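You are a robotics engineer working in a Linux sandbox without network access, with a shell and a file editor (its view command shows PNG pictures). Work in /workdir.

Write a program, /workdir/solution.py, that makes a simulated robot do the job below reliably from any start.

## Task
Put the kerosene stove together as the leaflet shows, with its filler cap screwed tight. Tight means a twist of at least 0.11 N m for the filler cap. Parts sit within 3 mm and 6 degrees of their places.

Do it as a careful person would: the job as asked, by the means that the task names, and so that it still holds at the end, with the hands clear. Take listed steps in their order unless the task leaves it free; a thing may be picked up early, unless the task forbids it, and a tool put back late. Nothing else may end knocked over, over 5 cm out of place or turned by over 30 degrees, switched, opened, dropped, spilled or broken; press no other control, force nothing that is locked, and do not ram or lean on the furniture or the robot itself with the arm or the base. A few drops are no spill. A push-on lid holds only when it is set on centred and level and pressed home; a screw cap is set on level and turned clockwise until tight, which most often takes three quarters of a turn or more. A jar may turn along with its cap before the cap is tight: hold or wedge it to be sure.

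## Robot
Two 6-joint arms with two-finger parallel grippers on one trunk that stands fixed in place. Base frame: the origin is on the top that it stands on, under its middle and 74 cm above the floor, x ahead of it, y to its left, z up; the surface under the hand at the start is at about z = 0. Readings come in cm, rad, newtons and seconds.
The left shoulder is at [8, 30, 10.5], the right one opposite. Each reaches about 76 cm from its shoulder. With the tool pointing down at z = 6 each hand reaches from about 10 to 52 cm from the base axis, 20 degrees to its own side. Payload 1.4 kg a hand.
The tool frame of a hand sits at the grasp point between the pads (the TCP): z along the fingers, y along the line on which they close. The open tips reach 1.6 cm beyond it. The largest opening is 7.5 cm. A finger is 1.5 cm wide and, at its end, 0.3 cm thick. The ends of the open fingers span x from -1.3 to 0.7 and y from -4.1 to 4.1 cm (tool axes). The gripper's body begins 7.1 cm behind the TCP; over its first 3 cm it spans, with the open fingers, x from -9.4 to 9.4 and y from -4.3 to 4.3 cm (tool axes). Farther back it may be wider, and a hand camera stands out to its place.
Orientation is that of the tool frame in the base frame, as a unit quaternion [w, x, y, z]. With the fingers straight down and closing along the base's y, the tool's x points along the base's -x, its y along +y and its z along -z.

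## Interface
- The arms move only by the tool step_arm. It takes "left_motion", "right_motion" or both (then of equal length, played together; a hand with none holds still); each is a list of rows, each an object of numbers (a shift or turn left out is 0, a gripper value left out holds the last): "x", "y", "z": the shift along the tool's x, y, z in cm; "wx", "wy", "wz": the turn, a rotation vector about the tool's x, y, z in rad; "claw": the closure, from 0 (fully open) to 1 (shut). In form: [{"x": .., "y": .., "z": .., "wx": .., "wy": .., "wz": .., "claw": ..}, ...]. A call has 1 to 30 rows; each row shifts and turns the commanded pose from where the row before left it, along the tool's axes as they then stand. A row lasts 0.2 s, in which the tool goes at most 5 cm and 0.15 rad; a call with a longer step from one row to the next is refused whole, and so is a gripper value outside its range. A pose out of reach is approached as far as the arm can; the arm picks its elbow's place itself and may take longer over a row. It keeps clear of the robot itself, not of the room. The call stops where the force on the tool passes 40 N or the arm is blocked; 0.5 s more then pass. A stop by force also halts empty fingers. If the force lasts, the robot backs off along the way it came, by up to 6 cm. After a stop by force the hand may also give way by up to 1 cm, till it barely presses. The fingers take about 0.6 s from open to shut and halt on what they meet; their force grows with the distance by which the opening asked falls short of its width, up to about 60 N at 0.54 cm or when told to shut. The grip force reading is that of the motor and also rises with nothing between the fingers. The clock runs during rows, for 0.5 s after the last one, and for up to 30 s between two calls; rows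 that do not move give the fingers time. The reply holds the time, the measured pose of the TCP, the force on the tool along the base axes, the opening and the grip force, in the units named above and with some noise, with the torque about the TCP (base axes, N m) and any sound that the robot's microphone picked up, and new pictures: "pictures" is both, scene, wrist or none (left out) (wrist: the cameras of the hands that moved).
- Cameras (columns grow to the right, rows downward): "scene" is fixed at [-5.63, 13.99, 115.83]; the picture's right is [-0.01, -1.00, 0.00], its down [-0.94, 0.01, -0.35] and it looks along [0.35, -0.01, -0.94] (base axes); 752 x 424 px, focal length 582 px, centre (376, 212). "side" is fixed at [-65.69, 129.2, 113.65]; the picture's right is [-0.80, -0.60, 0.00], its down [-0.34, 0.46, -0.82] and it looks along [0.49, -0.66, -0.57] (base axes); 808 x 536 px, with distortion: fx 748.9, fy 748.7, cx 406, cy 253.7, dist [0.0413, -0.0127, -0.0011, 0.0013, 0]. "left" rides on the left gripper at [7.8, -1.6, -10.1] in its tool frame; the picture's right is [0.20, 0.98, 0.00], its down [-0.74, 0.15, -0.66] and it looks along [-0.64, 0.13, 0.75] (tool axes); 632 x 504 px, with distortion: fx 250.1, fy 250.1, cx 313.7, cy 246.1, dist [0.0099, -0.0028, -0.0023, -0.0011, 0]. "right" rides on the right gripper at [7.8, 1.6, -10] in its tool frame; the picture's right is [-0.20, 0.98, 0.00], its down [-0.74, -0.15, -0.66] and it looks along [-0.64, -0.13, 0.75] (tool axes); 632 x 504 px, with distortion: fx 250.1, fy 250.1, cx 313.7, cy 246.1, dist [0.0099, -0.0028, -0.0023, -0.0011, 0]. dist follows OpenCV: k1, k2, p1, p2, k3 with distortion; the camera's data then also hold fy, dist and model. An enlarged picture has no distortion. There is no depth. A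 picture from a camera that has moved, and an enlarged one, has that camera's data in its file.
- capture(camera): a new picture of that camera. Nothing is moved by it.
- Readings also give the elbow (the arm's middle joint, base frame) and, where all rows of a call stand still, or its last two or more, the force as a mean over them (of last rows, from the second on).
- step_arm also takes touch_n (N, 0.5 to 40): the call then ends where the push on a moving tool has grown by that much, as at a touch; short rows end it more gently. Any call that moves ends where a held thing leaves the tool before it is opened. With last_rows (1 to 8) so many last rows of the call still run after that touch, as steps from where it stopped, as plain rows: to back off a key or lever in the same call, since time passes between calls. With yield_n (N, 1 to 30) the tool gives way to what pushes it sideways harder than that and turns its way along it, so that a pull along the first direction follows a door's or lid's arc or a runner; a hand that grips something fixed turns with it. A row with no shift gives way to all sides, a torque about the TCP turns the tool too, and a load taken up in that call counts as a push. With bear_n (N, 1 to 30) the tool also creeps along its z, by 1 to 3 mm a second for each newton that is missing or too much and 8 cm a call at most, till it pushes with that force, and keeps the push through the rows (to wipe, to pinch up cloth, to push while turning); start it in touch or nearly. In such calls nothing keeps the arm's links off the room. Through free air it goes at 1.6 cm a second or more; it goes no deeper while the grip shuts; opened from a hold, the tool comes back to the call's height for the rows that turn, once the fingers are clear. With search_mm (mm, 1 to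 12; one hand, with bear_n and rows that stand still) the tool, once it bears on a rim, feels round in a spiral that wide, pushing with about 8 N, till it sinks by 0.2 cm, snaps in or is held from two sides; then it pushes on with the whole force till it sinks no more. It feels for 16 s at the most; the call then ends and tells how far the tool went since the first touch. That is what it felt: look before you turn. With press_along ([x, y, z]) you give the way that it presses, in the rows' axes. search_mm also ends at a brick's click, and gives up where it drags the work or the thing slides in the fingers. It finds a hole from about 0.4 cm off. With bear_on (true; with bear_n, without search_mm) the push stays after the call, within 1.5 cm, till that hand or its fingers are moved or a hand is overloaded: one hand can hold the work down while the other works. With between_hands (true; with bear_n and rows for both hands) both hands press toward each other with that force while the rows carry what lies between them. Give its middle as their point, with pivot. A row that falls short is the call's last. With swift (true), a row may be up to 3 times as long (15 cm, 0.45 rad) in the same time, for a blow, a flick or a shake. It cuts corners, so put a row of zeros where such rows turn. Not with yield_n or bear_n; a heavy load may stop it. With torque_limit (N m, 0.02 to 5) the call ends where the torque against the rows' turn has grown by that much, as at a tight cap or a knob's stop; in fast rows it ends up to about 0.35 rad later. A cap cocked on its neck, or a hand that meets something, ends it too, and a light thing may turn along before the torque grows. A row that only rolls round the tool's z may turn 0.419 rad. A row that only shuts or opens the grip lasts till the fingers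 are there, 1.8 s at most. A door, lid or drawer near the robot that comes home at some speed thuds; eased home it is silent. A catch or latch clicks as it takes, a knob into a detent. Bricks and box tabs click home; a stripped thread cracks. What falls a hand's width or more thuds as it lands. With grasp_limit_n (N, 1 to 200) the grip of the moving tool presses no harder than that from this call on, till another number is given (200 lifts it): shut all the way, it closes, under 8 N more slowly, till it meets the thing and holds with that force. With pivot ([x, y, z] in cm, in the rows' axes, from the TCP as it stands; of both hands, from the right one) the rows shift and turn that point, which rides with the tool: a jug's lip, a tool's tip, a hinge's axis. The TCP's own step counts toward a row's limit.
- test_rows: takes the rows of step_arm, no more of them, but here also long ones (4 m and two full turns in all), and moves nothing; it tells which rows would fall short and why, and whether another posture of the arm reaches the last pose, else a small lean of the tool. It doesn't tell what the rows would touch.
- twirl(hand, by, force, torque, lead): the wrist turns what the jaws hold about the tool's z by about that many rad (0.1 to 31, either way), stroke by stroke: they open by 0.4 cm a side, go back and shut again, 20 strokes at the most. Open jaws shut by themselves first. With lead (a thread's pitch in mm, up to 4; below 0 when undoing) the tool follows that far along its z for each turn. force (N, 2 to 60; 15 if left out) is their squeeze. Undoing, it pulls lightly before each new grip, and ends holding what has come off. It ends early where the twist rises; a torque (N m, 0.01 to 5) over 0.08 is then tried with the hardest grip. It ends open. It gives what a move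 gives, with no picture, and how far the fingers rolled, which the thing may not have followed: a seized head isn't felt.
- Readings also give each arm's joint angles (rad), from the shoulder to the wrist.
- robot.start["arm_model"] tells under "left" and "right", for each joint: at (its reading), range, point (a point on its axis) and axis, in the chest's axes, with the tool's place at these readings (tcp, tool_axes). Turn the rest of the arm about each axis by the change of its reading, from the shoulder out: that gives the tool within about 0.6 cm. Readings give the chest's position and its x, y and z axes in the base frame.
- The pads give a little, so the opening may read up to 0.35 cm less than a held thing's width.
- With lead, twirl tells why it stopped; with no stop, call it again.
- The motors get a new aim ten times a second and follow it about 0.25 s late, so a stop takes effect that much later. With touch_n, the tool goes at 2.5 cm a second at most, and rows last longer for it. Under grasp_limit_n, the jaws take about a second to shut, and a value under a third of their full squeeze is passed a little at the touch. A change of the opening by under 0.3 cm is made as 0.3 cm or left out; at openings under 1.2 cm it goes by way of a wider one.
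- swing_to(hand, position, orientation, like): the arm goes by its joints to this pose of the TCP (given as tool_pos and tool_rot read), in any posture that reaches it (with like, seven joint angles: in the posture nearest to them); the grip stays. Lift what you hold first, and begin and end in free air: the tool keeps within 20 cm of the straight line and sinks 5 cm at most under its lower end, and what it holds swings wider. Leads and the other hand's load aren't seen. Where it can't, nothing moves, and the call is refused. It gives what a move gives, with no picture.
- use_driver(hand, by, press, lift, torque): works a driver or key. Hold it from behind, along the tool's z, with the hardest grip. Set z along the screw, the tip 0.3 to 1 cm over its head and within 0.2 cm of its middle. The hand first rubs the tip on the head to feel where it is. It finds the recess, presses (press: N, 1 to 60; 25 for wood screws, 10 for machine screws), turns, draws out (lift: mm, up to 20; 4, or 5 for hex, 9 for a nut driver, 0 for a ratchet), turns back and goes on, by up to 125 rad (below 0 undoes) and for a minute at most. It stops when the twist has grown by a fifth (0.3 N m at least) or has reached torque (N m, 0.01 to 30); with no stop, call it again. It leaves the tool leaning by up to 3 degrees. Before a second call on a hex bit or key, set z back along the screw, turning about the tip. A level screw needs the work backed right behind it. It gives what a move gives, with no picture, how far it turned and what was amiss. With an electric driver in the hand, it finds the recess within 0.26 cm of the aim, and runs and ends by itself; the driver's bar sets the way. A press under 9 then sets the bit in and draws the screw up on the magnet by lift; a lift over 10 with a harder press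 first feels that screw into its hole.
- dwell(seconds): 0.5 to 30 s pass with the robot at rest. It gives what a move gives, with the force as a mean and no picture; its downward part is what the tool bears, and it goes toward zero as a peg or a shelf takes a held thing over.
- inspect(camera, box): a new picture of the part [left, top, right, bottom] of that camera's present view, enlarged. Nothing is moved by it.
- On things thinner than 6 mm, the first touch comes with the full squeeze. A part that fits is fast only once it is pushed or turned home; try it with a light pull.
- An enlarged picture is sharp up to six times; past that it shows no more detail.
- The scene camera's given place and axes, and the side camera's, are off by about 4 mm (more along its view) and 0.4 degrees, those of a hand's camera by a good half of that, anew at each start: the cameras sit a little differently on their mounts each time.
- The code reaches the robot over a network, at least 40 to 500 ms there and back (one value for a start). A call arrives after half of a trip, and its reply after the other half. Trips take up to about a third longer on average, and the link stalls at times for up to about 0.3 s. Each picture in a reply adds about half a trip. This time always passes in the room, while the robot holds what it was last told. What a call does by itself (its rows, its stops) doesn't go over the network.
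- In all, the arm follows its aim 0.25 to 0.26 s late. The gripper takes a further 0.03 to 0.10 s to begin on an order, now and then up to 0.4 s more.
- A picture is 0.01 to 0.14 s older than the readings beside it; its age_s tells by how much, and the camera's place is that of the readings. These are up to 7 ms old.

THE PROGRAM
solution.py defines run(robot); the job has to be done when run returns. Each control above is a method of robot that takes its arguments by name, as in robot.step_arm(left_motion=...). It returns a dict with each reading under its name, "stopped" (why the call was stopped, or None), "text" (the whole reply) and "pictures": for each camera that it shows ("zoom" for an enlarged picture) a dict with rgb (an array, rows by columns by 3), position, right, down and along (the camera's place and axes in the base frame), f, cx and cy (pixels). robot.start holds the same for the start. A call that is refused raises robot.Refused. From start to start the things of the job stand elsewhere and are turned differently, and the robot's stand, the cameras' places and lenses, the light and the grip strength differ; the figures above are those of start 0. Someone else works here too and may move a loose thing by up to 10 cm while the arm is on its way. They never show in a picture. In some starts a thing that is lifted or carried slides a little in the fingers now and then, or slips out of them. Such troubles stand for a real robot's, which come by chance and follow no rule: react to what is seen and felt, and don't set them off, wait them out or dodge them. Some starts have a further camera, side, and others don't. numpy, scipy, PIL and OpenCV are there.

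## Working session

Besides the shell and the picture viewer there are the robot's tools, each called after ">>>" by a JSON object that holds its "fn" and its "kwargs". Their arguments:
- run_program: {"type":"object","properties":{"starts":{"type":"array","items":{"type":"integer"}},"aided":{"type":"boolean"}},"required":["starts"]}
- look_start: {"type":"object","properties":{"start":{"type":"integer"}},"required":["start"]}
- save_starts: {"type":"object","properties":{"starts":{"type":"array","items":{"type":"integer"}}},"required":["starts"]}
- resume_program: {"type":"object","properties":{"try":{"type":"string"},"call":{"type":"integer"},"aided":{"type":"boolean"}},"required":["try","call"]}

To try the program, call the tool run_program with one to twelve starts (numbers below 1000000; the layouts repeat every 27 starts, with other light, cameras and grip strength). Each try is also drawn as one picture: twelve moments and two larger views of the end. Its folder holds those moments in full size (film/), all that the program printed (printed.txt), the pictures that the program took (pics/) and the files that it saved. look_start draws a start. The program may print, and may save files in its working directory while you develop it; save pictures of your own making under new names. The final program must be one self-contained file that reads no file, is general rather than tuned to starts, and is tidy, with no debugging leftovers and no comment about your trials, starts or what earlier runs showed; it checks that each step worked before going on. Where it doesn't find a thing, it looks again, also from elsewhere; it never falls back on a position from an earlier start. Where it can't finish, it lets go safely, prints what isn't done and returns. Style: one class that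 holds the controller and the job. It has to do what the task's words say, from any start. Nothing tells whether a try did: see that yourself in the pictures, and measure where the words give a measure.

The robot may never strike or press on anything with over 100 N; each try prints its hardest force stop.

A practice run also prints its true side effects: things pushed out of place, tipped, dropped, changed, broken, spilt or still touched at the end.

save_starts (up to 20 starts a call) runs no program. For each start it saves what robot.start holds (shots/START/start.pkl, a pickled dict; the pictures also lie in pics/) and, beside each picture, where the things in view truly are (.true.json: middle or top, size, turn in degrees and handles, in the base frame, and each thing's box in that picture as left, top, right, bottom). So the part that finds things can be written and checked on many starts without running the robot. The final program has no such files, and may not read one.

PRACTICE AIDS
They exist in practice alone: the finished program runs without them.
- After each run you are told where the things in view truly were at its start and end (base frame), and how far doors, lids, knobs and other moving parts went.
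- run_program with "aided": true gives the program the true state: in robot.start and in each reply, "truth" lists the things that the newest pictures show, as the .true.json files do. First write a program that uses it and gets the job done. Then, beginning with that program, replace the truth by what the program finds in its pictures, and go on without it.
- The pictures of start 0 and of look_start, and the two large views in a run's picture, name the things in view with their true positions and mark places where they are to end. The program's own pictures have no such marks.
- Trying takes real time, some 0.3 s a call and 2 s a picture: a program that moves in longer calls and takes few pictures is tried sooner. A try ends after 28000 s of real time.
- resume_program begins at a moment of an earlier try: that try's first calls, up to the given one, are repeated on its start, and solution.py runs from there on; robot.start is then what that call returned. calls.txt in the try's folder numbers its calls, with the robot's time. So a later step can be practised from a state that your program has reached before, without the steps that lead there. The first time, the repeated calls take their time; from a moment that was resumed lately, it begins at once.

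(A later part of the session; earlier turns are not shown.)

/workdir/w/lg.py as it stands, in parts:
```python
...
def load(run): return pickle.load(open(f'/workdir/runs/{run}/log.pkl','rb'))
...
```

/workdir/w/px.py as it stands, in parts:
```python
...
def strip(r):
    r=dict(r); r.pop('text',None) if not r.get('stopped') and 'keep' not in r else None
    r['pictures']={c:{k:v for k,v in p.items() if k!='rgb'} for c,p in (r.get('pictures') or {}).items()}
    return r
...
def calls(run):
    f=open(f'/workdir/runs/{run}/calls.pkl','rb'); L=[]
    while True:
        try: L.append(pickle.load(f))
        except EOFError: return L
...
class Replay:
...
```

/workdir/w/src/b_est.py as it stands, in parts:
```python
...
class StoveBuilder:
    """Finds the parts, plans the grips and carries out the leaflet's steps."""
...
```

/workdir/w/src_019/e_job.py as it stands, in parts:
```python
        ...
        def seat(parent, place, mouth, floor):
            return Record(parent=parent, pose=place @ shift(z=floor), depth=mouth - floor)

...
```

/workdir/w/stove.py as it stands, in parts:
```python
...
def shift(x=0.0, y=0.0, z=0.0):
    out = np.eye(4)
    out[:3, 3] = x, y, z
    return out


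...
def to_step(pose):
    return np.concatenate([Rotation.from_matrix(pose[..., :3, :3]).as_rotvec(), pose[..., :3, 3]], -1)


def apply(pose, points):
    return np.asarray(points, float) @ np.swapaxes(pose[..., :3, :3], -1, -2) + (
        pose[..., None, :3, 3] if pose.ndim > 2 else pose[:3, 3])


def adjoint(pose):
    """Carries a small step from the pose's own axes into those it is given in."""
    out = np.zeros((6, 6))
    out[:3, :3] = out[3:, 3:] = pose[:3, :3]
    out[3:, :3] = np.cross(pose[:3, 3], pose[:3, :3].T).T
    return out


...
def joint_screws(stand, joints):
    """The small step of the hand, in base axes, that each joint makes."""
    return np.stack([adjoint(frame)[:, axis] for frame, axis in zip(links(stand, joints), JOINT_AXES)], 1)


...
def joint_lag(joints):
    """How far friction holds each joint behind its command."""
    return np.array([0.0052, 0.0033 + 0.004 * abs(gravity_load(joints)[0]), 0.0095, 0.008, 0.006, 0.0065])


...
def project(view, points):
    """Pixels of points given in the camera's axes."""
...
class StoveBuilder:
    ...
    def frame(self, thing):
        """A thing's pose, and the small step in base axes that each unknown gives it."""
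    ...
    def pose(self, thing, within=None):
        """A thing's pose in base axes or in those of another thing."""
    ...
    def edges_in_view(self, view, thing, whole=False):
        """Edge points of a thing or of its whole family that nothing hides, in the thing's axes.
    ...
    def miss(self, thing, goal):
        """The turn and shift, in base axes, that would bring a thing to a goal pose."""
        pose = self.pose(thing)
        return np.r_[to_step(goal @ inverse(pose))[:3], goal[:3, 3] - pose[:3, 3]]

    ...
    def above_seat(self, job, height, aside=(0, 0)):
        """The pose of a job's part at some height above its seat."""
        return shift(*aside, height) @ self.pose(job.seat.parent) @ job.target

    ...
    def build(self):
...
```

View /tmp/m.png

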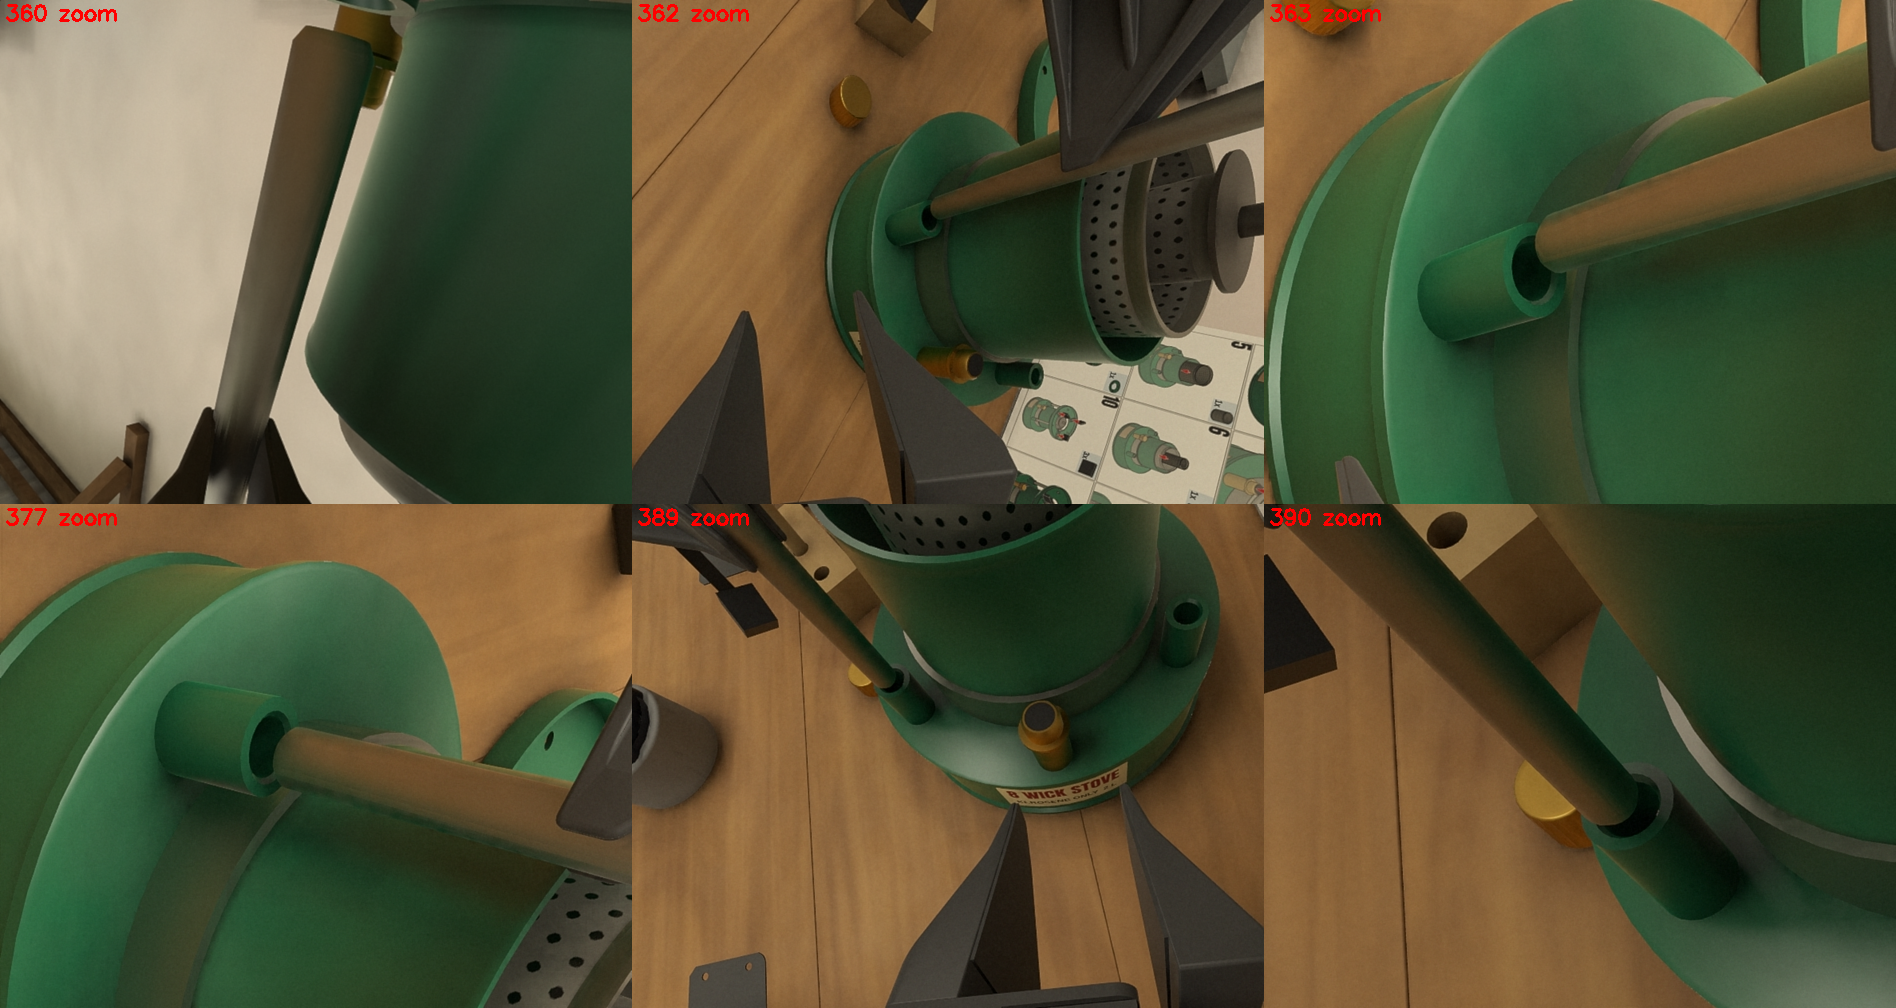

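```bash
cd /workdir/w; cat rs.py; grep -n "^def " src/a_base.py | tr '\n' ' ' | cut -c1-3000; sed -n '/^def match_outline/,/^def /p' src/a_base.py; grep -n '"leg"' src/a_base.py; grep -n -A12 '"tank":' src/a_base.py | head -30
```

```text
"""rs.py RUN N : replays RUN with its own code until call N has returned (and been processed) and pickles the builder and job"""
import sys,importlib.util,pickle,io,contextlib
sys.path.insert(0,'/workdir/w')
run,n=sys.argv[1],int(sys.argv[2])
spec=importlib.util.spec_from_file_location('stove',f'/workdir/runs/{run}/stove_used.py'); stove=importlib.util.module_from_spec(spec); sys.modules['stove']=stove; spec.loader.exec_module(stove)
from px import *
b=stove.StoveBuilder(Replay(run,n+1))
b.finish=lambda: None
with contextlib.redirect_stdout(io.StringIO()):
    try: b.build()
    except End as e: tb=sys.exc_info()[2]; print(e)
F={}
while tb: F[tb.tb_frame.f_code.co_name]=tb.tb_frame.f_locals; tb=tb.tb_next
print(list(F), b.robot.n)
del b.finish; start=b.robot.start; b.robot=None
pickle.dump(dict(b=b,job=F.get('mount',{}).get('job'),start=start,n=n),open(f'/tmp/rs_{run}_{n}.pkl','wb'))
28:def turn(axis, angle): 40:def shift(x=0.0, y=0.0, z=0.0): 46:def planar(x, y, yaw=0.0, z=0.0): 50:def inverse(pose): 54:def to_pose(step): 61:def to_step(pose): 65:def apply(pose, points): 70:def adjoint(pose): 78:def rod_pose(foot, top): 84:def lean(pose): 89:def polar(radius, angle): 93:def length(vectors): 97:def unit(vectors): 119:def links(stand, joints): 131:def tool_pose(stand, joints): 135:def joint_screws(stand, joints): 140:def solve_joints(stand, pose): 160:def joint_room(joints): 165:def gravity_load(joints): 175:def joint_lag(joints): 180:def read_tool(reply, side): 186:def read_joints(reply, side): 193:def wrist_reach(joints): 199:def raised(stand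, joints, height): 207:def densely(postures, step): 212:def shortest_way(stops, is_clear): 234:def paced(stand, postures, pace): 247:def rows_between(start, end): 257:def make_shape(rings=(), lines=(), rods=(), solids=(), boxes=(), spacing=0.25): 281:def sample_line(start, end, spacing): 287:def frame_lines(half_x, half_y, z, pose=np.eye(4)): 292:def block_lines(half_x, half_y, z0, z1): 297:def block(half_x, half_y, z0, z1, pose=np.eye(4)): 301:def sleeve_shape(inner, outer, height): 306:def rack_shape(half_x, half_y, height): 310:def finger_shape(opening): 387:def arm_shape(stand, joints): 394:def outline(shape, eye): 407:def hidden_by(shape, points, eye, skin=0.03): 429:def distance_to(shape, points): 444:def hand_balls(opening): 456:def fingers_pass(shape, pose, tools, opening): 463:def shape_balls(shape, spacing=1.5): 477:def moved_balls(pose, balls): 482:def arm_balls(stand, joints, in_hand): 489:def body_gap(stand, joints, in_hand): 509:def camera_pose(picture): 516:def make_view(picture, camera): 523:def project(view, points): 536:def pick_pixels(image, pixels): 541:def channel_mean(image): 545:def gradients(rgb): 552:def edge_field(gx, gy, faint=0.03): 558:def doubled(normals): 562:def edge_geometry(view, pose, points, tangents): 571:def nearest_edges(grads, pixels, normals, reach): 589:def search_step(field, pixels, normals, moves, spread): 607:def match_outline(view, pose, spread, points, tangents): 634:def silhouette(view, bodies): 643:def finger_mask(view, tool, opening): 652:def in_picture(view, pixels, border=4): 658:def metal_hues(rgb, wood): 671:def from_above(view, pose, height): 683:def to_map(image): 687:def edge_map(view, pose, height): 693:def level_merit(field, points, tangents, yaw): 705:def turning_merit(layers, turns): 715:def darkness(rgb): 721:def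 best_turn(view, camera, pose, points, tangents): 736:def peaks(merit, yaws, count, apart=1.5): 744:def paint(mask, points, value): 
def match_outline(view, pose, spread, points, tangents):
    """Fits edge points to a view, starting from a pose in camera axes with the given covariance.

    Returns the step to the best pose, the information gained and the share of points on an edge.
    """
    pixels, normals, moves = edge_geometry(view, pose, points, tangents)
    doubt = np.sqrt(np.einsum("nij,jk,nik->n", moves, spread, moves).mean())
    margin = 3.5 * doubt + 25
    low = np.maximum(pixels.min(0) - margin, 0).astype(int)
    high = (pixels.max(0) + margin).astype(int)
    grads = gradients(view.rgb[low[1]:high[1], low[0]:high[0]])
    step = search_step(edge_field(*grads), pixels - low, normals, moves, spread) if doubt > 1 else np.zeros(6)
    prior = np.linalg.inv(spread)
    for reach in (3.5, 2.5, 2.0, 1.5, 1.5):
        pixels, normals, moves = edge_geometry(view, pose @ to_pose(step), points, tangents)
        offset, strength = nearest_edges(grads, pixels - low, normals, reach)
        slopes = np.einsum("ni,nij->nj", normals, moves)
        change = np.zeros(6)
        for _ in range(4):
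            weight = strength / (1 + ((offset - slopes @ change) / (0.35 * reach)) ** 2)
            information = slopes.T @ (slopes * weight[:, None])
            change = np.linalg.solve(information + prior, slopes.T @ (weight * offset) - prior @ step)
        step = step + change
    share = np.mean(np.sqrt(strength) * (abs(offset - slopes @ change) < 0.9))
    return Record(step=step, information=information, share=share, surprise=step @ prior @ step, count=len(points))


def silhouette(view, bodies):
362:    "leg": make_shape(rings=[(0, 0, 0.66, 0.1), (0, 0, 0.7, 13.45), (0, 0, 0.4, 13.45)],
383:WEIGHTS = {"plate": 2.8, "drum": 1.8, "wide sleeve": 1.3, "narrow sleeve": 0.7, "spreader": 0.6, "leg": 0.5,
335:    "tank": make_shape(
336-        rings=[(0, 0, 12, 6.07), (0, 0, 8.04, 6.07), (0, 0, 8.04, 8.7), (0, 0, 7.05, 9.41), (0, 0, 7.33, 8.7),
337-               (0, 0, 5.22, 9.38), (0, 0, 5.49, 8.7), (0, 0, 2.18, 9.64), (0, 0, 2.42, 8.7),
338-               (*FILLER, 0.78, NECK_TOP), (*FILLER, 1.38, 9.33)]
339-        + [(*at, 0.65, 8.62) for at in WICK_HOLES]
340-        + [(*at, r, z) for at in SOCKETS for r, z in ((1.13, SOCKET_TOP), (0.72, 9.05))],
341-        rods=[(*at, 1.13, 6.07, SOCKET_TOP) for at in SOCKETS + [FILLER]],
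342-        solids=[(0, 0, 0, 12, 0, 6.07), (0, 0, 0, 8.04, 6, 8.6), (0, 0, 7.0, 7.1, 8.5, 9.41),
343-                (0, 0, 5.17, 5.27, 8.5, 9.38), (0, 0, 0, 2.18, 8.5, 9.64), (*FILLER, 0, 1.0, 6, NECK_TOP),
344-                (*FILLER, 0, 1.38, 9.1, 9.33)] + [(*at, 0, 1.13, 6, 9.02) for at in SOCKETS]),
345-    "plate": make_shape(
346-        rings=[(0, 0, 12.5, 2.1), (0, 0, 12.2, 2.1), (0, 0, 12.5, 0), (0, 0, 6.55, 0.5), (0, 0, 6.55, 0)]
347-        + [(*at, 0.5, 0.5) for at in SOCKETS],
```

```bash
cd /workdir/w; sed -n 362,366p src/a_base.py; cat mk.py | head -40; cat drops.txt
```

```text
    "leg": make_shape(rings=[(0, 0, 0.66, 0.1), (0, 0, 0.7, 13.45), (0, 0, 0.4, 13.45)],
                      rods=[(0, 0, 0.7, 0.15, 13.45), (0, 0, 0.4, 13.45, 14.3)],
                      solids=[(0, 0, 0, 0.7, 0.15, 13.45), (0, 0, 0, 0.38, 0, 14.7)], spacing=0.2),
    "support": make_shape(lines=block_lines(2.15, 0.56, 0.15, 3.45) + frame_lines(1.97, 0.36, 3.75),
                          boxes=[block(2.15, 0.56, 0.15, 3.45), block(1.97, 0.36, 0, 3.75)], spacing=0.2),
"""mk.py RUN..: replays with the run's code and saves the state at each find of a lost thing, and each failed plan"""
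import sys,importlib.util,pickle,io,contextlib,os
sys.path.insert(0,'/workdir/w')
run=sys.argv[1]
spec=importlib.util.spec_from_file_location('stove',f'/workdir/runs/{run}/stove_used.py'); stove=importlib.util.module_from_spec(spec); sys.modules['stove']=stove; spec.loader.exec_module(stove)
from px import *
spec=importlib.util.spec_from_file_location('sol',f'/workdir/runs/{run}/solution.py'); sol=importlib.util.module_from_spec(spec); spec.loader.exec_module(sol)
Base=getattr(sol,'Dropper',stove.StoveBuilder)
def dump(b,name,**k):
    r=b.robot; b.robot=None; c=b.__class__; b.__class__=stove.StoveBuilder
    pickle.dump(dict(b=b,n=r.n,run=run,**k),open(f'/workdir/cases/{name}_{run}_{r.n:03d}.pkl','wb')); b.__class__=c; b.robot=r
seen={}
class B(Base):
    def find(b,view,thing):
        if thing.last.any():
            key=(id(thing),view.camera is b.scene,sys._getframe(1).f_code.co_name); seen[key]=seen.get(key,0)+1
            if seen[key]<=(1 if key[1] else 3): dump(b,'find',thing=thing,camera=view.camera,blocked=view.blocked,by=key[2])
        return super().find(view,thing)
    def plan(b,things,seats):
        key=('plan',things[0].kind)
        try: return super().plan(things,seats)
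        except stove.Trouble:
            if key not in seen: dump(b,'plan',things=things,seats=seats)
            seen[key]=1; raise
s=int(run.split('start')[1]); b=B(Replay(run)); b.rnd=np.random.default_rng(s); b.drops=eval(open('/workdir/w/drops.txt').read()).get(s)
b.__dict__.pop('finish',None)
with contextlib.redirect_stdout(io.StringIO()):
    try: b.build()
    except End as e: pass
print(run,b.robot.n,len(b.robot.L))
{**{s:{'wick tube':2,'drum':0,'wide sleeve':0,'narrow sleeve':0,'spreader':0,'leg':3} for s in (0,2,7,10,13,20)},
 **{s:{'wick tube':4,'narrow sleeve':1} for s in (5,16,21)},
 **{s:{'narrow sleeve':1,'leg':1,'plate':0,'support':2} for s in (14,17,23)}}
```

```bash
cd /workdir/w; cat > mk2.py <<'E'
"""mk2.py RUN: replays with the run's code and saves the state at each set_in with a rough grip (or all with 'all')"""
import sys,importlib.util,pickle,io,contextlib,os
sys.path.insert(0,'/workdir/w')
run=sys.argv[1]
spec=importlib.util.spec_from_file_location('stove',f'/workdir/runs/{run}/stove_used.py'); stove=importlib.util.module_from_spec(spec); sys.modules['stove']=stove; spec.loader.exec_module(stove)
from px import *
def dump(b,name,**k):
    r=b.robot; b.robot=None; c=b.__class__; b.__class__=stove.StoveBuilder
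    pickle.dump(dict(b=b,n=r.n,run=run,**k),open(f'/workdir/cases/{name}_{run}_{r.n:03d}.pkl','wb')); b.__class__=c; b.robot=r
old=stove.StoveBuilder.set_in
def set_in(b,job):
    if job.thing.last.any() and job.thing.kind!='wick tube': dump(b,'set',job=job)
    old(b,job)
stove.StoveBuilder.set_in=set_in
spec=importlib.util.spec_from_file_location('sol',f'/workdir/runs/{run}/solution.py'); sol=importlib.util.module_from_spec(spec); spec.loader.exec_module(sol)
B=getattr(sol,'Dropper',stove.StoveBuilder)
s=int(run.split('start')[1]); b=B(Replay(run)); b.rnd=np.random.default_rng(s); b.drops=eval(open('/workdir/w/drops.txt').read()).get(s)
with contextlib.redirect_stdout(io.StringIO()):
    try: b.build()
    except End as e: pass
print(run,b.robot.n,len(b.robot.L))
E
time (for s in 13 0 7 17 2; do echo 020_start$s; done | xargs -P2 -n1 python3 mk2.py); ls -la ../cases/set_* | cut -c24-
```

```text
020_start13 563 564
020_start7 560 561
Still running in the background as job /tmp/bash_jobs.1000/70be06ad8539 (pid 4297).
```

```bash
cd /workdir/w; cat /tmp/bash_jobs.1000/70be06ad8539/stdout | awk '{print $NF, $1}' | tr '\n' ' '; cat > t70.py <<'E'
"""t70.py CASE calls..: replays a set_in with the present code and overlays the estimate after the given calls"""
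import sys,pickle,cv2
from stove import *
from px import *
np.set_printoptions(suppress=True,linewidth=200,precision=2)
c=pickle.load(open(f'/workdir/cases/{sys.argv[1]}.pkl','rb')); b,job=c['b'],c['job']; want=list(map(int,sys.argv[2:]))
b.robot=Replay(c['run'],max(want)+1); b.robot.n=c['n']; ims=[]
hv=b.hand_view; last={}
def hand_view(*a,**k): last['v']=hv(*a,**k); return last['v']
b.hand_view=hand_view
aim=b.aim
def draw(v,im,things,col,S):
    for t in things:
        p,_,_=b.edges_in_view(v,t)
        if len(p):
            for q in project(v,apply(b.pose(t,v.camera),p)): cv2.circle(im,tuple(((q+.5)*S).astype(int).tolist()),1,col,-1)
def aim2(job,arm,zoom=1.0):
    r=aim(job,arm,zoom); v=last['v']
    tk,ts=b.frame(b.tank); lg,ls=b.frame(job.thing); J=(adjoint(shift(*-lg[:3,3]))@(ls-ts))[3:]
    print(b.robot.n,'AIM',arm.side,'in hand',to_step(b.pose(job.thing,job.arm.hand)@job.hold)*10,'miss',b.miss(job.thing,b.above_seat(job,job.seat.depth))[3:]*10,'sd',np.sqrt(np.diag(J@b.spread@J.T))*10)
    if b.robot.n in want:
        S=2; im=cv2.resize(v.rgb[...,::-1].astype(np.uint8),None,fx=S,fy=S); draw(v,im,[job.thing],(0,0,255),S); draw(v,im,[b.tank,b.drum],(255,255,0),S)
        m=project(v,apply(b.pose(job.thing,v.camera),np.zeros(3)))*S; lo=np.clip(m-(316,252),0,(632,504)).astype(int); im=im[lo[1]:lo[1]+504,lo[0]:lo[0]+632].copy()
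        cv2.putText(im,str(b.robot.n),(5,20),0,.7,(0,0,255),2); ims.append(cv2.resize(im,(632,504)))
    return r
b.aim=aim2
b.note=lambda *w: None if w[0].strip() in('miss',) else print(b.robot.n,*[np.round(x,2) if isinstance(x,(np.ndarray,float)) else x for x in w])
try: b.set_in(job)
except End: pass
while len(ims)%3: ims.append(ims[0]*0)
cv2.imwrite('/tmp/m.png',np.vstack([np.hstack(ims[i:i+3]) for i in range(0,len(ims),3)]))
E
python3 t70.py set_020_start13_356 360 362 363 377 389 390 | cut -c1-170
```

```text
564 020_start13 561 020_start7 595 020_start17 669 020_start0 812 020_start2 ../cases/set_020_start0_294.pkl t ../cases/set_020_start0_323.pkl t ../cases/set_020_start0_452.pkl t ../cases/set_020_start0_478.pkl t ../cases/set_020_start0_567.pkl t ../cases/set_020_start13_309.pkl t ../cases/set_020_start13_356.pkl t ../cases/set_020_start13_429.pkl t ../cases/set_020_start13_486.pkl t ../cases/set_020_start17_070.pkl t ../cases/set_020_start17_123.pkl t ../cases/set_020_start17_271.pkl t ../cases/set_020_start17_321.pkl t ../cases/set_020_start17_348.pkl t ../cases/set_020_start17_371.pkl t ../cases/set_020_start17_401.pkl t ../cases/set_020_start17_430.pkl t ../cases/set_020_start17_448.pkl t ../cases/set_020_start17_474.pkl t ../cases/set_020_start17_504.pkl t ../cases/set_020_start17_528.pkl t ../cases/set_020_start17_559.pkl t ../cases/set_020_start17_583.pkl t ../cases/set_020_start2_300.pkl t ../cases/set_020_start2_357.pkl t ../cases/set_020_start2_511.pkl t ../cases/set_020_start2_599.pkl t ../cases/set_020_start2_679.pkl t ../cases/set_020_start2_746.pkl t ../cases/set_020_start2_770.pkl t ../cases/set_020_start7_258.pkl t ../cases/set_020_start7_349.pkl t ../cases/set_020_start7_372.pkl t ../cases/set_020_start7_449.pkl t ../cases/set_020_start7_513.pkl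 t 358   see drum True share 0.67 shown 0.43 sur 1 rank 0 [-0.04  0.01  0.01  0.03 -0.94  0.85]
358   see wide sleeve True share 0.62 shown 0.27 sur 1 rank 0 [ 0.   -0.01 -0.   -0.25 -0.38 -0.06]
358   see spreader True share 0.95 shown 0.63 sur 4 rank 0 [-0.01 -0.02 -0.    0.32 -0.52 -0.54]
358   see leg True share 0.82 shown 0.61 sur 1 rank 0 [-0.21 -0.05  0.04  0.59 -1.84  0.37]
358 AIM left in hand [-0.04 -0.08  0.05  0.03  0.05  1.14] miss [ -0.04   1.66 -14.45] sd [1.23 1.02 0.52]
360   see drum True share 0.59 shown 0.38 sur 4 rank 0 [-0.   -0.03  0.01  1.18  0.22  0.38]
360   see leg True share 0.79 shown 0.52 sur 0 rank 0 [ 0.03  0.02  0.02 -0.04  0.22 -0.06]
360 AIM left in hand [-0.05 -0.05  0.04  0.05  0.07  1.12] miss [ 2.3  -0.6  -3.97] sd [0.68 0.6  0.38]
361 WATCH [-11.46 -16.93  16.6 ]
362   see tank True share 0.77 shown 0.30 sur 6 rank 0 [-0.01 -0.02  0.03 -1.72  1.2   0.66]
362   see drum True share 0.50 shown 0.52 sur 7 rank 0 [-0.04  0.02  0.    0.51  0.23  0.31]
362   see wide sleeve True share 0.83 shown 0.42 sur 5 rank 0 [-0.02  0.02  0.    0.27  0.33  0.13]
362   see spreader True share 0.95 shown 0.81 sur 1 rank 0 [ 0.01 -0.01  0.01  0.    0.25  0.11]
362   see leg True share 1.00 shown 0.51 sur 3 rank 0 [ 0.15 -0.01 -0.    0.14  2.73  1.4 ]
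362 AIM right in hand [-0.05  0.1   0.05 -1.4   0.08 -0.29] miss [ 3.89 -2.85 -5.52] sd [0.35 0.5  0.58]
363   see tank True share 0.56 shown 0.14 sur 1 rank 0 [-0.01 -0.01 -0.   -0.07 -0.22 -0.01]
363   see drum True share 0.65 shown 0.12 sur 6 rank 0 [ 0.    0.02 -0.    0.45 -0.11  0.19]
363   see leg True share 0.89 shown 0.40 sur 0 rank 0 [-0.01 -0.   -0.    0.03 -0.05  0.07]
363 AIM right in hand [-0.05  0.1   0.05 -1.31  0.08 -0.35] miss [ 3.79 -2.98 -5.46] sd [0.32 0.46 0.47]
366 dip [-0.13 -0.06 -0.1  -0.53  0.86 -5.25] F [-0.2, 0.4, 1.9]
368   see drum True share 0.67 shown 0.45 sur 1 rank 0 [ 0.01 -0.02 -0.02 -0.45 -0.37  0.06]
368   see leg True share 0.72 shown 0.51 sur 11 rank 0 [-0.01  0.   -0.   -0.23 -0.13 -1.13]
368 AIM left in hand [-0.04  0.1   0.04 -0.37  0.06 -0.14] miss [-2.13 -1.5  -2.58] sd [0.32 0.33 0.33]
372 dip [-0.11 -0.05  0.1  -0.42  1.32 -4.32] F [-1.1, 1.3, 3.6]
374   see drum True share 0.64 shown 0.37 sur 1 rank 0 [-0.02  0.    0.    0.09 -0.25  0.71]
374   see leg True share 0.78 shown 0.51 sur 2 rank 0 [-0.    0.    0.   -0.09 -0.25 -0.2 ]
374 AIM left in hand [-0.04  0.1   0.04 -0.27  0.05  0.04] miss [-1.43  0.11 -3.57] sd [0.4  0.35 0.39]
375 WATCH [ -6.78 -18.62  14.83]
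376   see tank True share 0.74 shown 0.32 sur 1 rank 0 [-0.01  0.01  0.01 -0.97 -0.1  -0.59]
376   see drum True share 0.55 shown 0.29 sur 1 rank 0 [ 0.   -0.   -0.    0.25 -0.05  0.07]
376   see wide sleeve True share 0.73 shown 0.36 sur 0 rank 0 [-0.    0.01 -0.   -0.01 -0.02  0.01]
376   see spreader True share 0.74 shown 1.00 sur 1 rank 0 [-0.01 -0.01  0.01 -0.03  0.28 -0.05]
376   see leg True share 0.71 shown 0.74 sur 1 rank 0 [ 0.09 -0.02  0.01  0.43  0.97  0.96]
376 AIM right in hand [-0.05  0.19  0.06 -1.24  0.09 -0.21] miss [-1.14 -0.86 -4.51] sd [0.28 0.42 0.3 ]
377   see tank True share 0.64 shown 0.14 sur 2 rank 0 [ 0.   -0.01  0.01 -0.17 -0.27  0.02]
377   see drum True share 0.45 shown 0.16 sur 3 rank 0 [ 0.   -0.02  0.    0.33 -0.14 -0.07]
377   see leg True share 0.73 shown 0.41 sur 0 rank 0 [ 0.01  0.   -0.   -0.01  0.05  0.  ]
377 AIM right in hand [-0.05  0.2   0.06 -1.34  0.08 -0.27] miss [-1.16 -1.04 -4.5 ] sd [0.21 0.34 0.26]
381 dip [-0.11 -0.15  0.17 -0.22  1.05 -4.26] F [-0.6, -0.3, 0.6]
383   see tank False share 0.41 shown 0.13 sur 7 rank 0 [ 0.09  0.04  0.01  0.32  1.61 -0.64]
383   see drum True share 0.65 shown 0.44 sur 0 rank 0 [ 0.01 -0.01  0.    0.21  0.15 -0.25]
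383   see leg True share 0.78 shown 0.51 sur 9 rank 0 [-0.01  0.02  0.   -0.33 -0.06 -0.99]
383 AIM left in hand [-0.05  0.19  0.03 -0.47  0.05 -0.37] miss [ 0.3  -0.29 -1.34] sd [0.29 0.31 0.3 ]
385 dip [-0.12 -0.18  0.33  0.44  3.16 -6.02] F [-1.7, 1.0, 0.7]
387   see tank False share 0.37 shown 0.10 sur 3 rank 0 [ 0.02  0.05  0.01 -0.44  0.16 -0.35]
387   see drum True share 0.66 shown 0.43 sur 1 rank 0 [-0.01 -0.01 -0.01 -0.33 -0.36  0.7 ]
387   see leg True share 0.78 shown 0.51 sur 2 rank 0 [-0.    0.    0.   -0.08 -0.26 -0.18]
387 AIM left in hand [-0.05  0.18  0.03 -0.39  0.04 -0.17] miss [ 0.65  2.82 -2.65] sd [0.3  0.32 0.3 ]
388 WATCH [  9.71 -16.19  16.81]
389   see tank True share 0.83 shown 0.32 sur 3 rank 0 [ 0.02 -0.   -0.02  0.1   0.49  1.55]
389   see drum True share 0.59 shown 0.39 sur 6 rank 0 [-0.03 -0.03  0.01  0.22  0.48  0.24]
389   see leg True share 0.70 shown 0.40 sur 1 rank 0 [-0.12 -0.01  0.01  0.21 -1.23 -0.77]
389 AIM right in hand [-0.05  0.07  0.04  0.46  0.08  0.12] miss [-0.28  3.56 -1.81] sd [0.88 1.21 1.18]
390   see tank True share 0.81 shown 0.09 sur 1 rank 0 [ 0.   -0.02  0.02 -0.06 -0.14 -0.03]
390   see drum False share 0.40 shown 0.09 sur 0 rank 0 [ 0.    0.01  0.01 -0.02 -0.04 -0.06]
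390   see leg True share 0.95 shown 0.41 sur 2 rank 1 [ 0.4   0.01  0.04  0.42  4.91 -0.79]
390 AIM right in hand [-0.09  0.47  0.04  0.81  0.35 -1.44] miss [ 2.51 -0.54 -1.18] sd [0.79 1.28 1.24]
```

View /tmp/m.png

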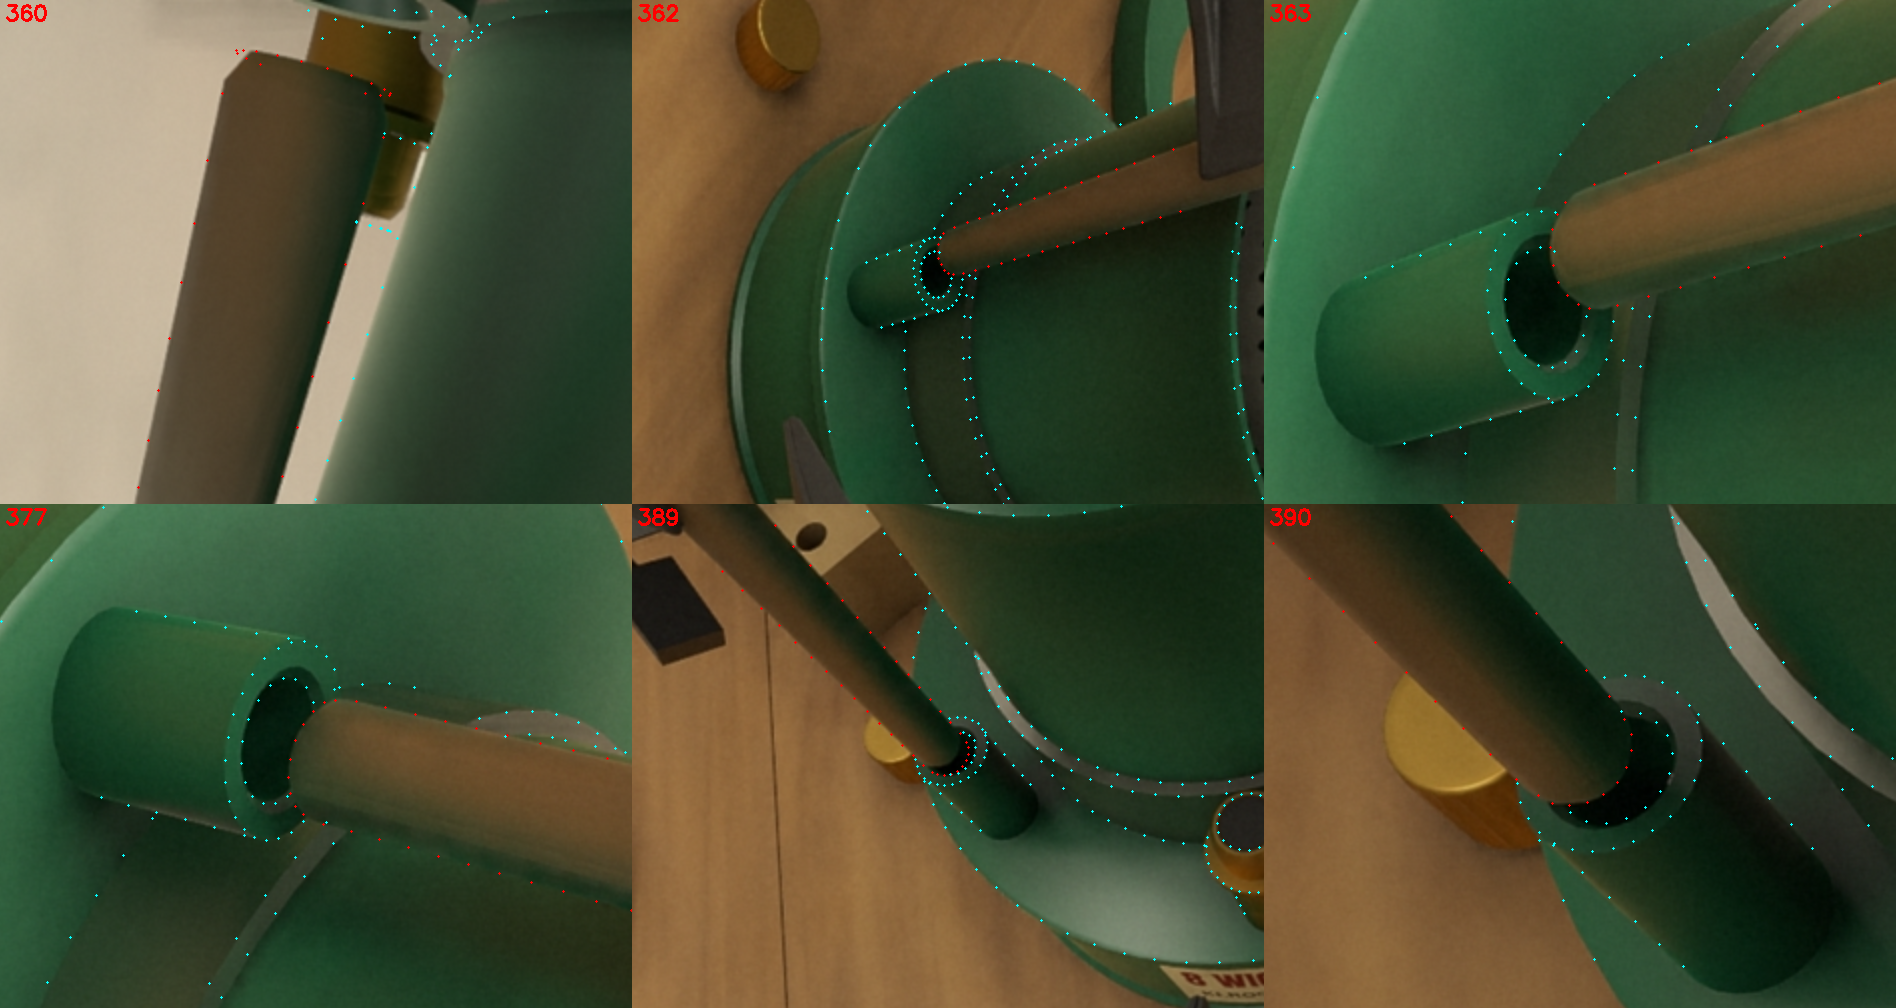

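```bash
cd /workdir/w; cat > t71.py <<'E'
"""t71.py CASE last: replays a set_in and prints wanted and reached joint moves"""
import sys,pickle,cv2
from stove import *
from px import *
np.set_printoptions(suppress=True,linewidth=200,precision=1)
c=pickle.load(open(f'/workdir/cases/{sys.argv[1]}.pkl','rb')); b,job=c['b'],c['job']
b.robot=Replay(c['run'],int(sys.argv[2])+1); b.robot.n=c['n']
mv=b.move
def move(arm,st,*a,**k):
    q0=arm.joints.copy(); z0=b.pose(job.thing)[2,3]; mv(arm,st,*a,**k); want=np.array(st[-1])[-1]
    if arm is job.arm: print(b.robot.n,sys._getframe(2).f_code.co_name[:6],'want',((want-q0)*1000).round().astype(int),'short',((want-arm.joints)*1000).round().astype(int),'lag',((arm.command-arm.joints)*1000).round().astype(int),'h %.1f'%(-10*b.miss(job.thing,b.above_seat(job,job.seat.depth))[5]),b.reply[arm.side+'_force'])
b.move=move
b.note=lambda *w: None
try: b.set_in(job)
except (End,Trouble): pass
a=job.arm; print(a.joints.round(2).tolist(),'lag',joint_lag(a.joints)*1000,a.friction,'bias',a.bias*1000,'z slopes mm/mrad',(adjoint(shift(*-b.pose(job.thing)[:3,3]))@joint_screws(a.stand,a.joints))[5]/100*10)
E
python3 t71.py set_020_start13_356 415 | sed 's/  */ /g' | cut -c1-170; sed -n '/^def gravity_load/,/^def read_tool/p' src/a_base.py
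```

```text
357 set_in want [ -687 -427 732 -1880 -321 953] short [ 4 -5 10 -11 1 -2] lag [ 7 1 15 -27 -7 4] h 14.8 [-2.1, -0.1, 1.7]
359 set_in want [ 1 15 18 -19 9 -15] short [ 3 4 -2 -9 7 4] lag [ -2 7 10 -32 0 -3] h 4.1 [-0.3, 0.5, 2.3]
365 settle want [ 0 25 0 -38 -7 9] short [-2 -2 -3 9 0 0] lag [ -4 4 6 -20 -3 6] h 4.7 [-0.4, 0.7, 2.6]
366 lower want [ 0 31 0 0 0 0] short [ 3 7 -7 23 0 -3] lag [ 0 12 0 4 -3 3] h -2.7 [-0.2, 0.4, 1.9]
367 lift want [ 7 -26 -23 49 1 0] short [-7 -2 -4 0 -5 0] lag [ 0 -14 -16 -7 1 3] h 3.4 [-0.8, -1.4, 0.0]
369 settle want [ 0 -5 14 -26 15 0] short [-2 2 0 -8 -8 0] lag [ -1 -10 10 -31 3 3] h 3.5 [1.2, -3.3, -1.3]
370 settle want [ 0 0 0 -6 0 4] short [ 0 0 -4 3 0 4] lag [ -1 -10 5 -26 4 11] h 4.0 [0.5, -2.4, -1.1]
371 settle want [ 0 4 0 -5 0 5] short [ 2 4 -4 5 -2 -4] lag [ 0 10 1 -21 2 5] h 5.3 [-1.0, 1.1, 1.0]
372 lower want [ 0 35 0 -3 0 -5] short [ 0 3 -3 18 0 1] lag [ 0 12 0 -5 2 -4] h -3.7 [-1.1, 1.3, 3.6]
373 lift want [ 3 -29 -26 54 1 0] short [ -8 -1 -1 -2 -12 -2] lag [ -1 -11 -13 -9 -7 -6] h 4.3 [0.9, -0.6, -2.6]
379 settle want [ 0 0 22 -43 9 0] short [ 0 0 3 -5 -7 2] lag [ -1 -11 13 -28 -1 -4] h 5.3 [0.2, -3.4, -1.5]
380 settle want [ 0 0 0 0 -8 0] short [2 0 0 0 4 0] lag [ 1 -11 11 -26 -4 -4] h 5.4 [1.4, -2.6, -0.6]
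381 lower want [ 0 34 0 0 0 -8] short [ -2 3 -10 32 0 0] lag [-1 11 1 7 -4 -5] h -3.7 [-0.6, -0.3, 0.6]
382 lift want [ 1 -30 -26 54 1 0] short [ -5 -4 -12 11 -8 2] lag [ -1 -14 -23 3 -6 -3] h 1.8 [0.6, -0.2, -1.1]
384 settle want [ 0 -6 0 -5 6 12] short [ 2 1 2 -1 1 -1] lag [ 1 -9 -11 -27 4 6] h 5.6 [0.3, -0.1, -2.5]
385 lower want [ 0 34 0 0 0 -5] short [-2 5 -1 19 -7 3] lag [-1 13 -7 -6 -3 -2] h -2.0 [-1.7, 1.0, 0.7]
386 lift want [ 1 -24 -21 44 1 0] short [-1 -5 0 -3 -5 0] lag [ 2 -14 -11 -11 -3 -2] h 3.3 [-0.7, 0.2, -3.8]
392 settle want [ 0 -7 39 -77 0 11] short [ 0 -1 -3 -2 2 -3] lag [ 2 -10 9 -28 -2 3] h 3.0 [0.9, -2.1, -0.6]
393 settle want [ 0 0 0 -9 4 0] short [ 0 2 -7 6 -3 0] lag [ 2 -9 0 -21 1 3] h 4.4 [0.9, -3.8, 0.2]
394 settle want [ 0 7 0 -10 0 3] short [ 2 -2 -2 4 2 -2] lag [ 4 6 -2 -19 3 2] h 4.1 [-1.1, 0.6, 1.8]
395 lower want [ 0 30 0 0 0 -7] short [-5 5 -2 7 -3 3] lag [ -1 12 -1 -11 0 -3] h -4.8 [-1.4, 1.3, 1.5]
396 lower want [ 0 36 37 -81 6 5] short [ 3 11 0 22 5 -2] lag [ 2 18 10 1 7 1] h -5.3 [-1.4, 1.8, 3.6]
397 lift want [ 5 -40 -28 66 1 0] short [ -9 -4 -2 0 -11 0] lag [ -3 -14 -14 -5 -9 1] h 3.9 [-0.6, 0.2, -3.1]
399 settle want [0 5 0 0 8 0] short [ 0 -5 -2 4 -7 0] lag [ -3 1 -15 -1 -5 1] h 1.3 [-1.6, 1.4, 1.1]
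400 settle want [ 0 -6 0 0 -5 4] short [ 0 -4 2 -2 1 4] lag [ -3 -17 -12 -5 -7 7] h 1.8 [0.5, -1.0, -3.3]
401 lower want [ 0 25 0 0 0 0] short [-2 11 -2 5 0 -3] lag [ -4 13 -10 0 -7 3] h -2.9 [-1.1, 1.7, 1.2]
402 lift want [ 1 -30 -22 51 1 0] short [-8 6 -8 4 -8 0] lag [ -6 -9 -20 -1 -11 3] h 6.2 [0.1, -0.3, -3.2]
404 settle want [ 0 0 13 -14 11 0] short [ 0 2 -4 -4 -2 0] lag [ -4 -7 5 -25 -5 3] h 2.1 [0.9, -2.1, 0.3]
405 settle want [ 0 5 0 -13 -3 0] short [ 2 3 -5 2 1 0] lag [ -3 5 -1 -21 -8 3] h 3.4 [-0.9, 0.7, 0.4]
406 settle want [ 0 5 0 -9 2 0] short [ 0 -4 0 8 0 0] lag [ -3 0 -2 -14 -3 3] h 4.3 [-0.2, -0.3, 1.3]
407 settle want [ 0 -4 0 9 0 0] short [ 2 -1 0 4 2 0] lag [ -1 -16 -4 1 -2 3] h 4.3 [0.2, -2.7, -0.7]
408 lower want [ 0 31 0 0 0 -5] short [ 3 5 0 9 -3 1] lag [ 3 6 -1 10 -6 -5] h -4.0 [1.1, 1.8, -1.0]
409 lower want [ 0 36 29 -61 -5 0] short [-2 8 -1 13 -3 3] lag [ 1 10 6 -3 -11 -1] h -9.9 [-0.1, -0.7, 1.1]
410 lift want [ 6 -57 -38 94 1 0] short [-5 4 -5 5 -6 2] lag [ 2 -12 -19 5 -9 0] h 6.4 [1.1, -1.3, -2.6]
412 settle want [ 0 10 0 -5 23 8] short [-2 7 0 1 10 0] lag [ 0 8 -16 -15 8 5] h 6.7 [-0.4, 1.1, 0.0]
413 settle want [ 0 7 0 0 15 0] short [-2 -2 0 0 1 0] lag [ -2 4 -16 -14 7 5] h 3.1 [-1.8, 1.4, 1.2]
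414 settle want [0 0 0 0 6 0] short [ 2 0 0 0 -1 0] lag [ 0 4 -16 -12 6 5] h 3.1 [-0.6, 2.0, -0.3]
415 lower want [ 0 27 0 0 0 0] short [-3 4 0 16 -7 -5] lag [ -3 9 -11 5 -1 0] h -2.2 [-1.8, 4.0, -0.2]
[-1.08, -0.14, 2.61, -0.95, -0.09, 0.02] lag [5.2 8. 9.5 8. 6. 6.5] [1. 1.2 1.1 0.9 1.1 0.8] bias [ 1.5 -2.6 0.2 2.9 -0.2 -0. ] z slopes mm/mrad [ 0. -4.1 -4.5 -2.5 0. 0.
def gravity_load(joints):
    """Rough share of the arm's weight on shoulder, elbow and wrist."""
    _, upper, fore, pitch, _, _, tool = links(np.eye(4), joints)
    ahead = [*polar(1, joints[0]), 0]
    shoulder, elbow, wrist = (frame[:3, 3] @ ahead for frame in (upper, fore, pitch))
    hand = apply(tool, (-3, 0, -13)) @ ahead
    return np.array([hand + 0.8 * wrist + 1.5 * elbow - 3.3 * shoulder,
                     hand + 0.6 * wrist - 1.6 * elbow, hand - wrist]) / 30


def joint_lag(joints):
    """How far friction holds each joint behind its command."""
    return np.array([0.0052, 0.0033 + 0.004 * abs(gravity_load(joints)[0]), 0.0095, 0.008, 0.006, 0.0065])


def read_tool(reply, side):
```

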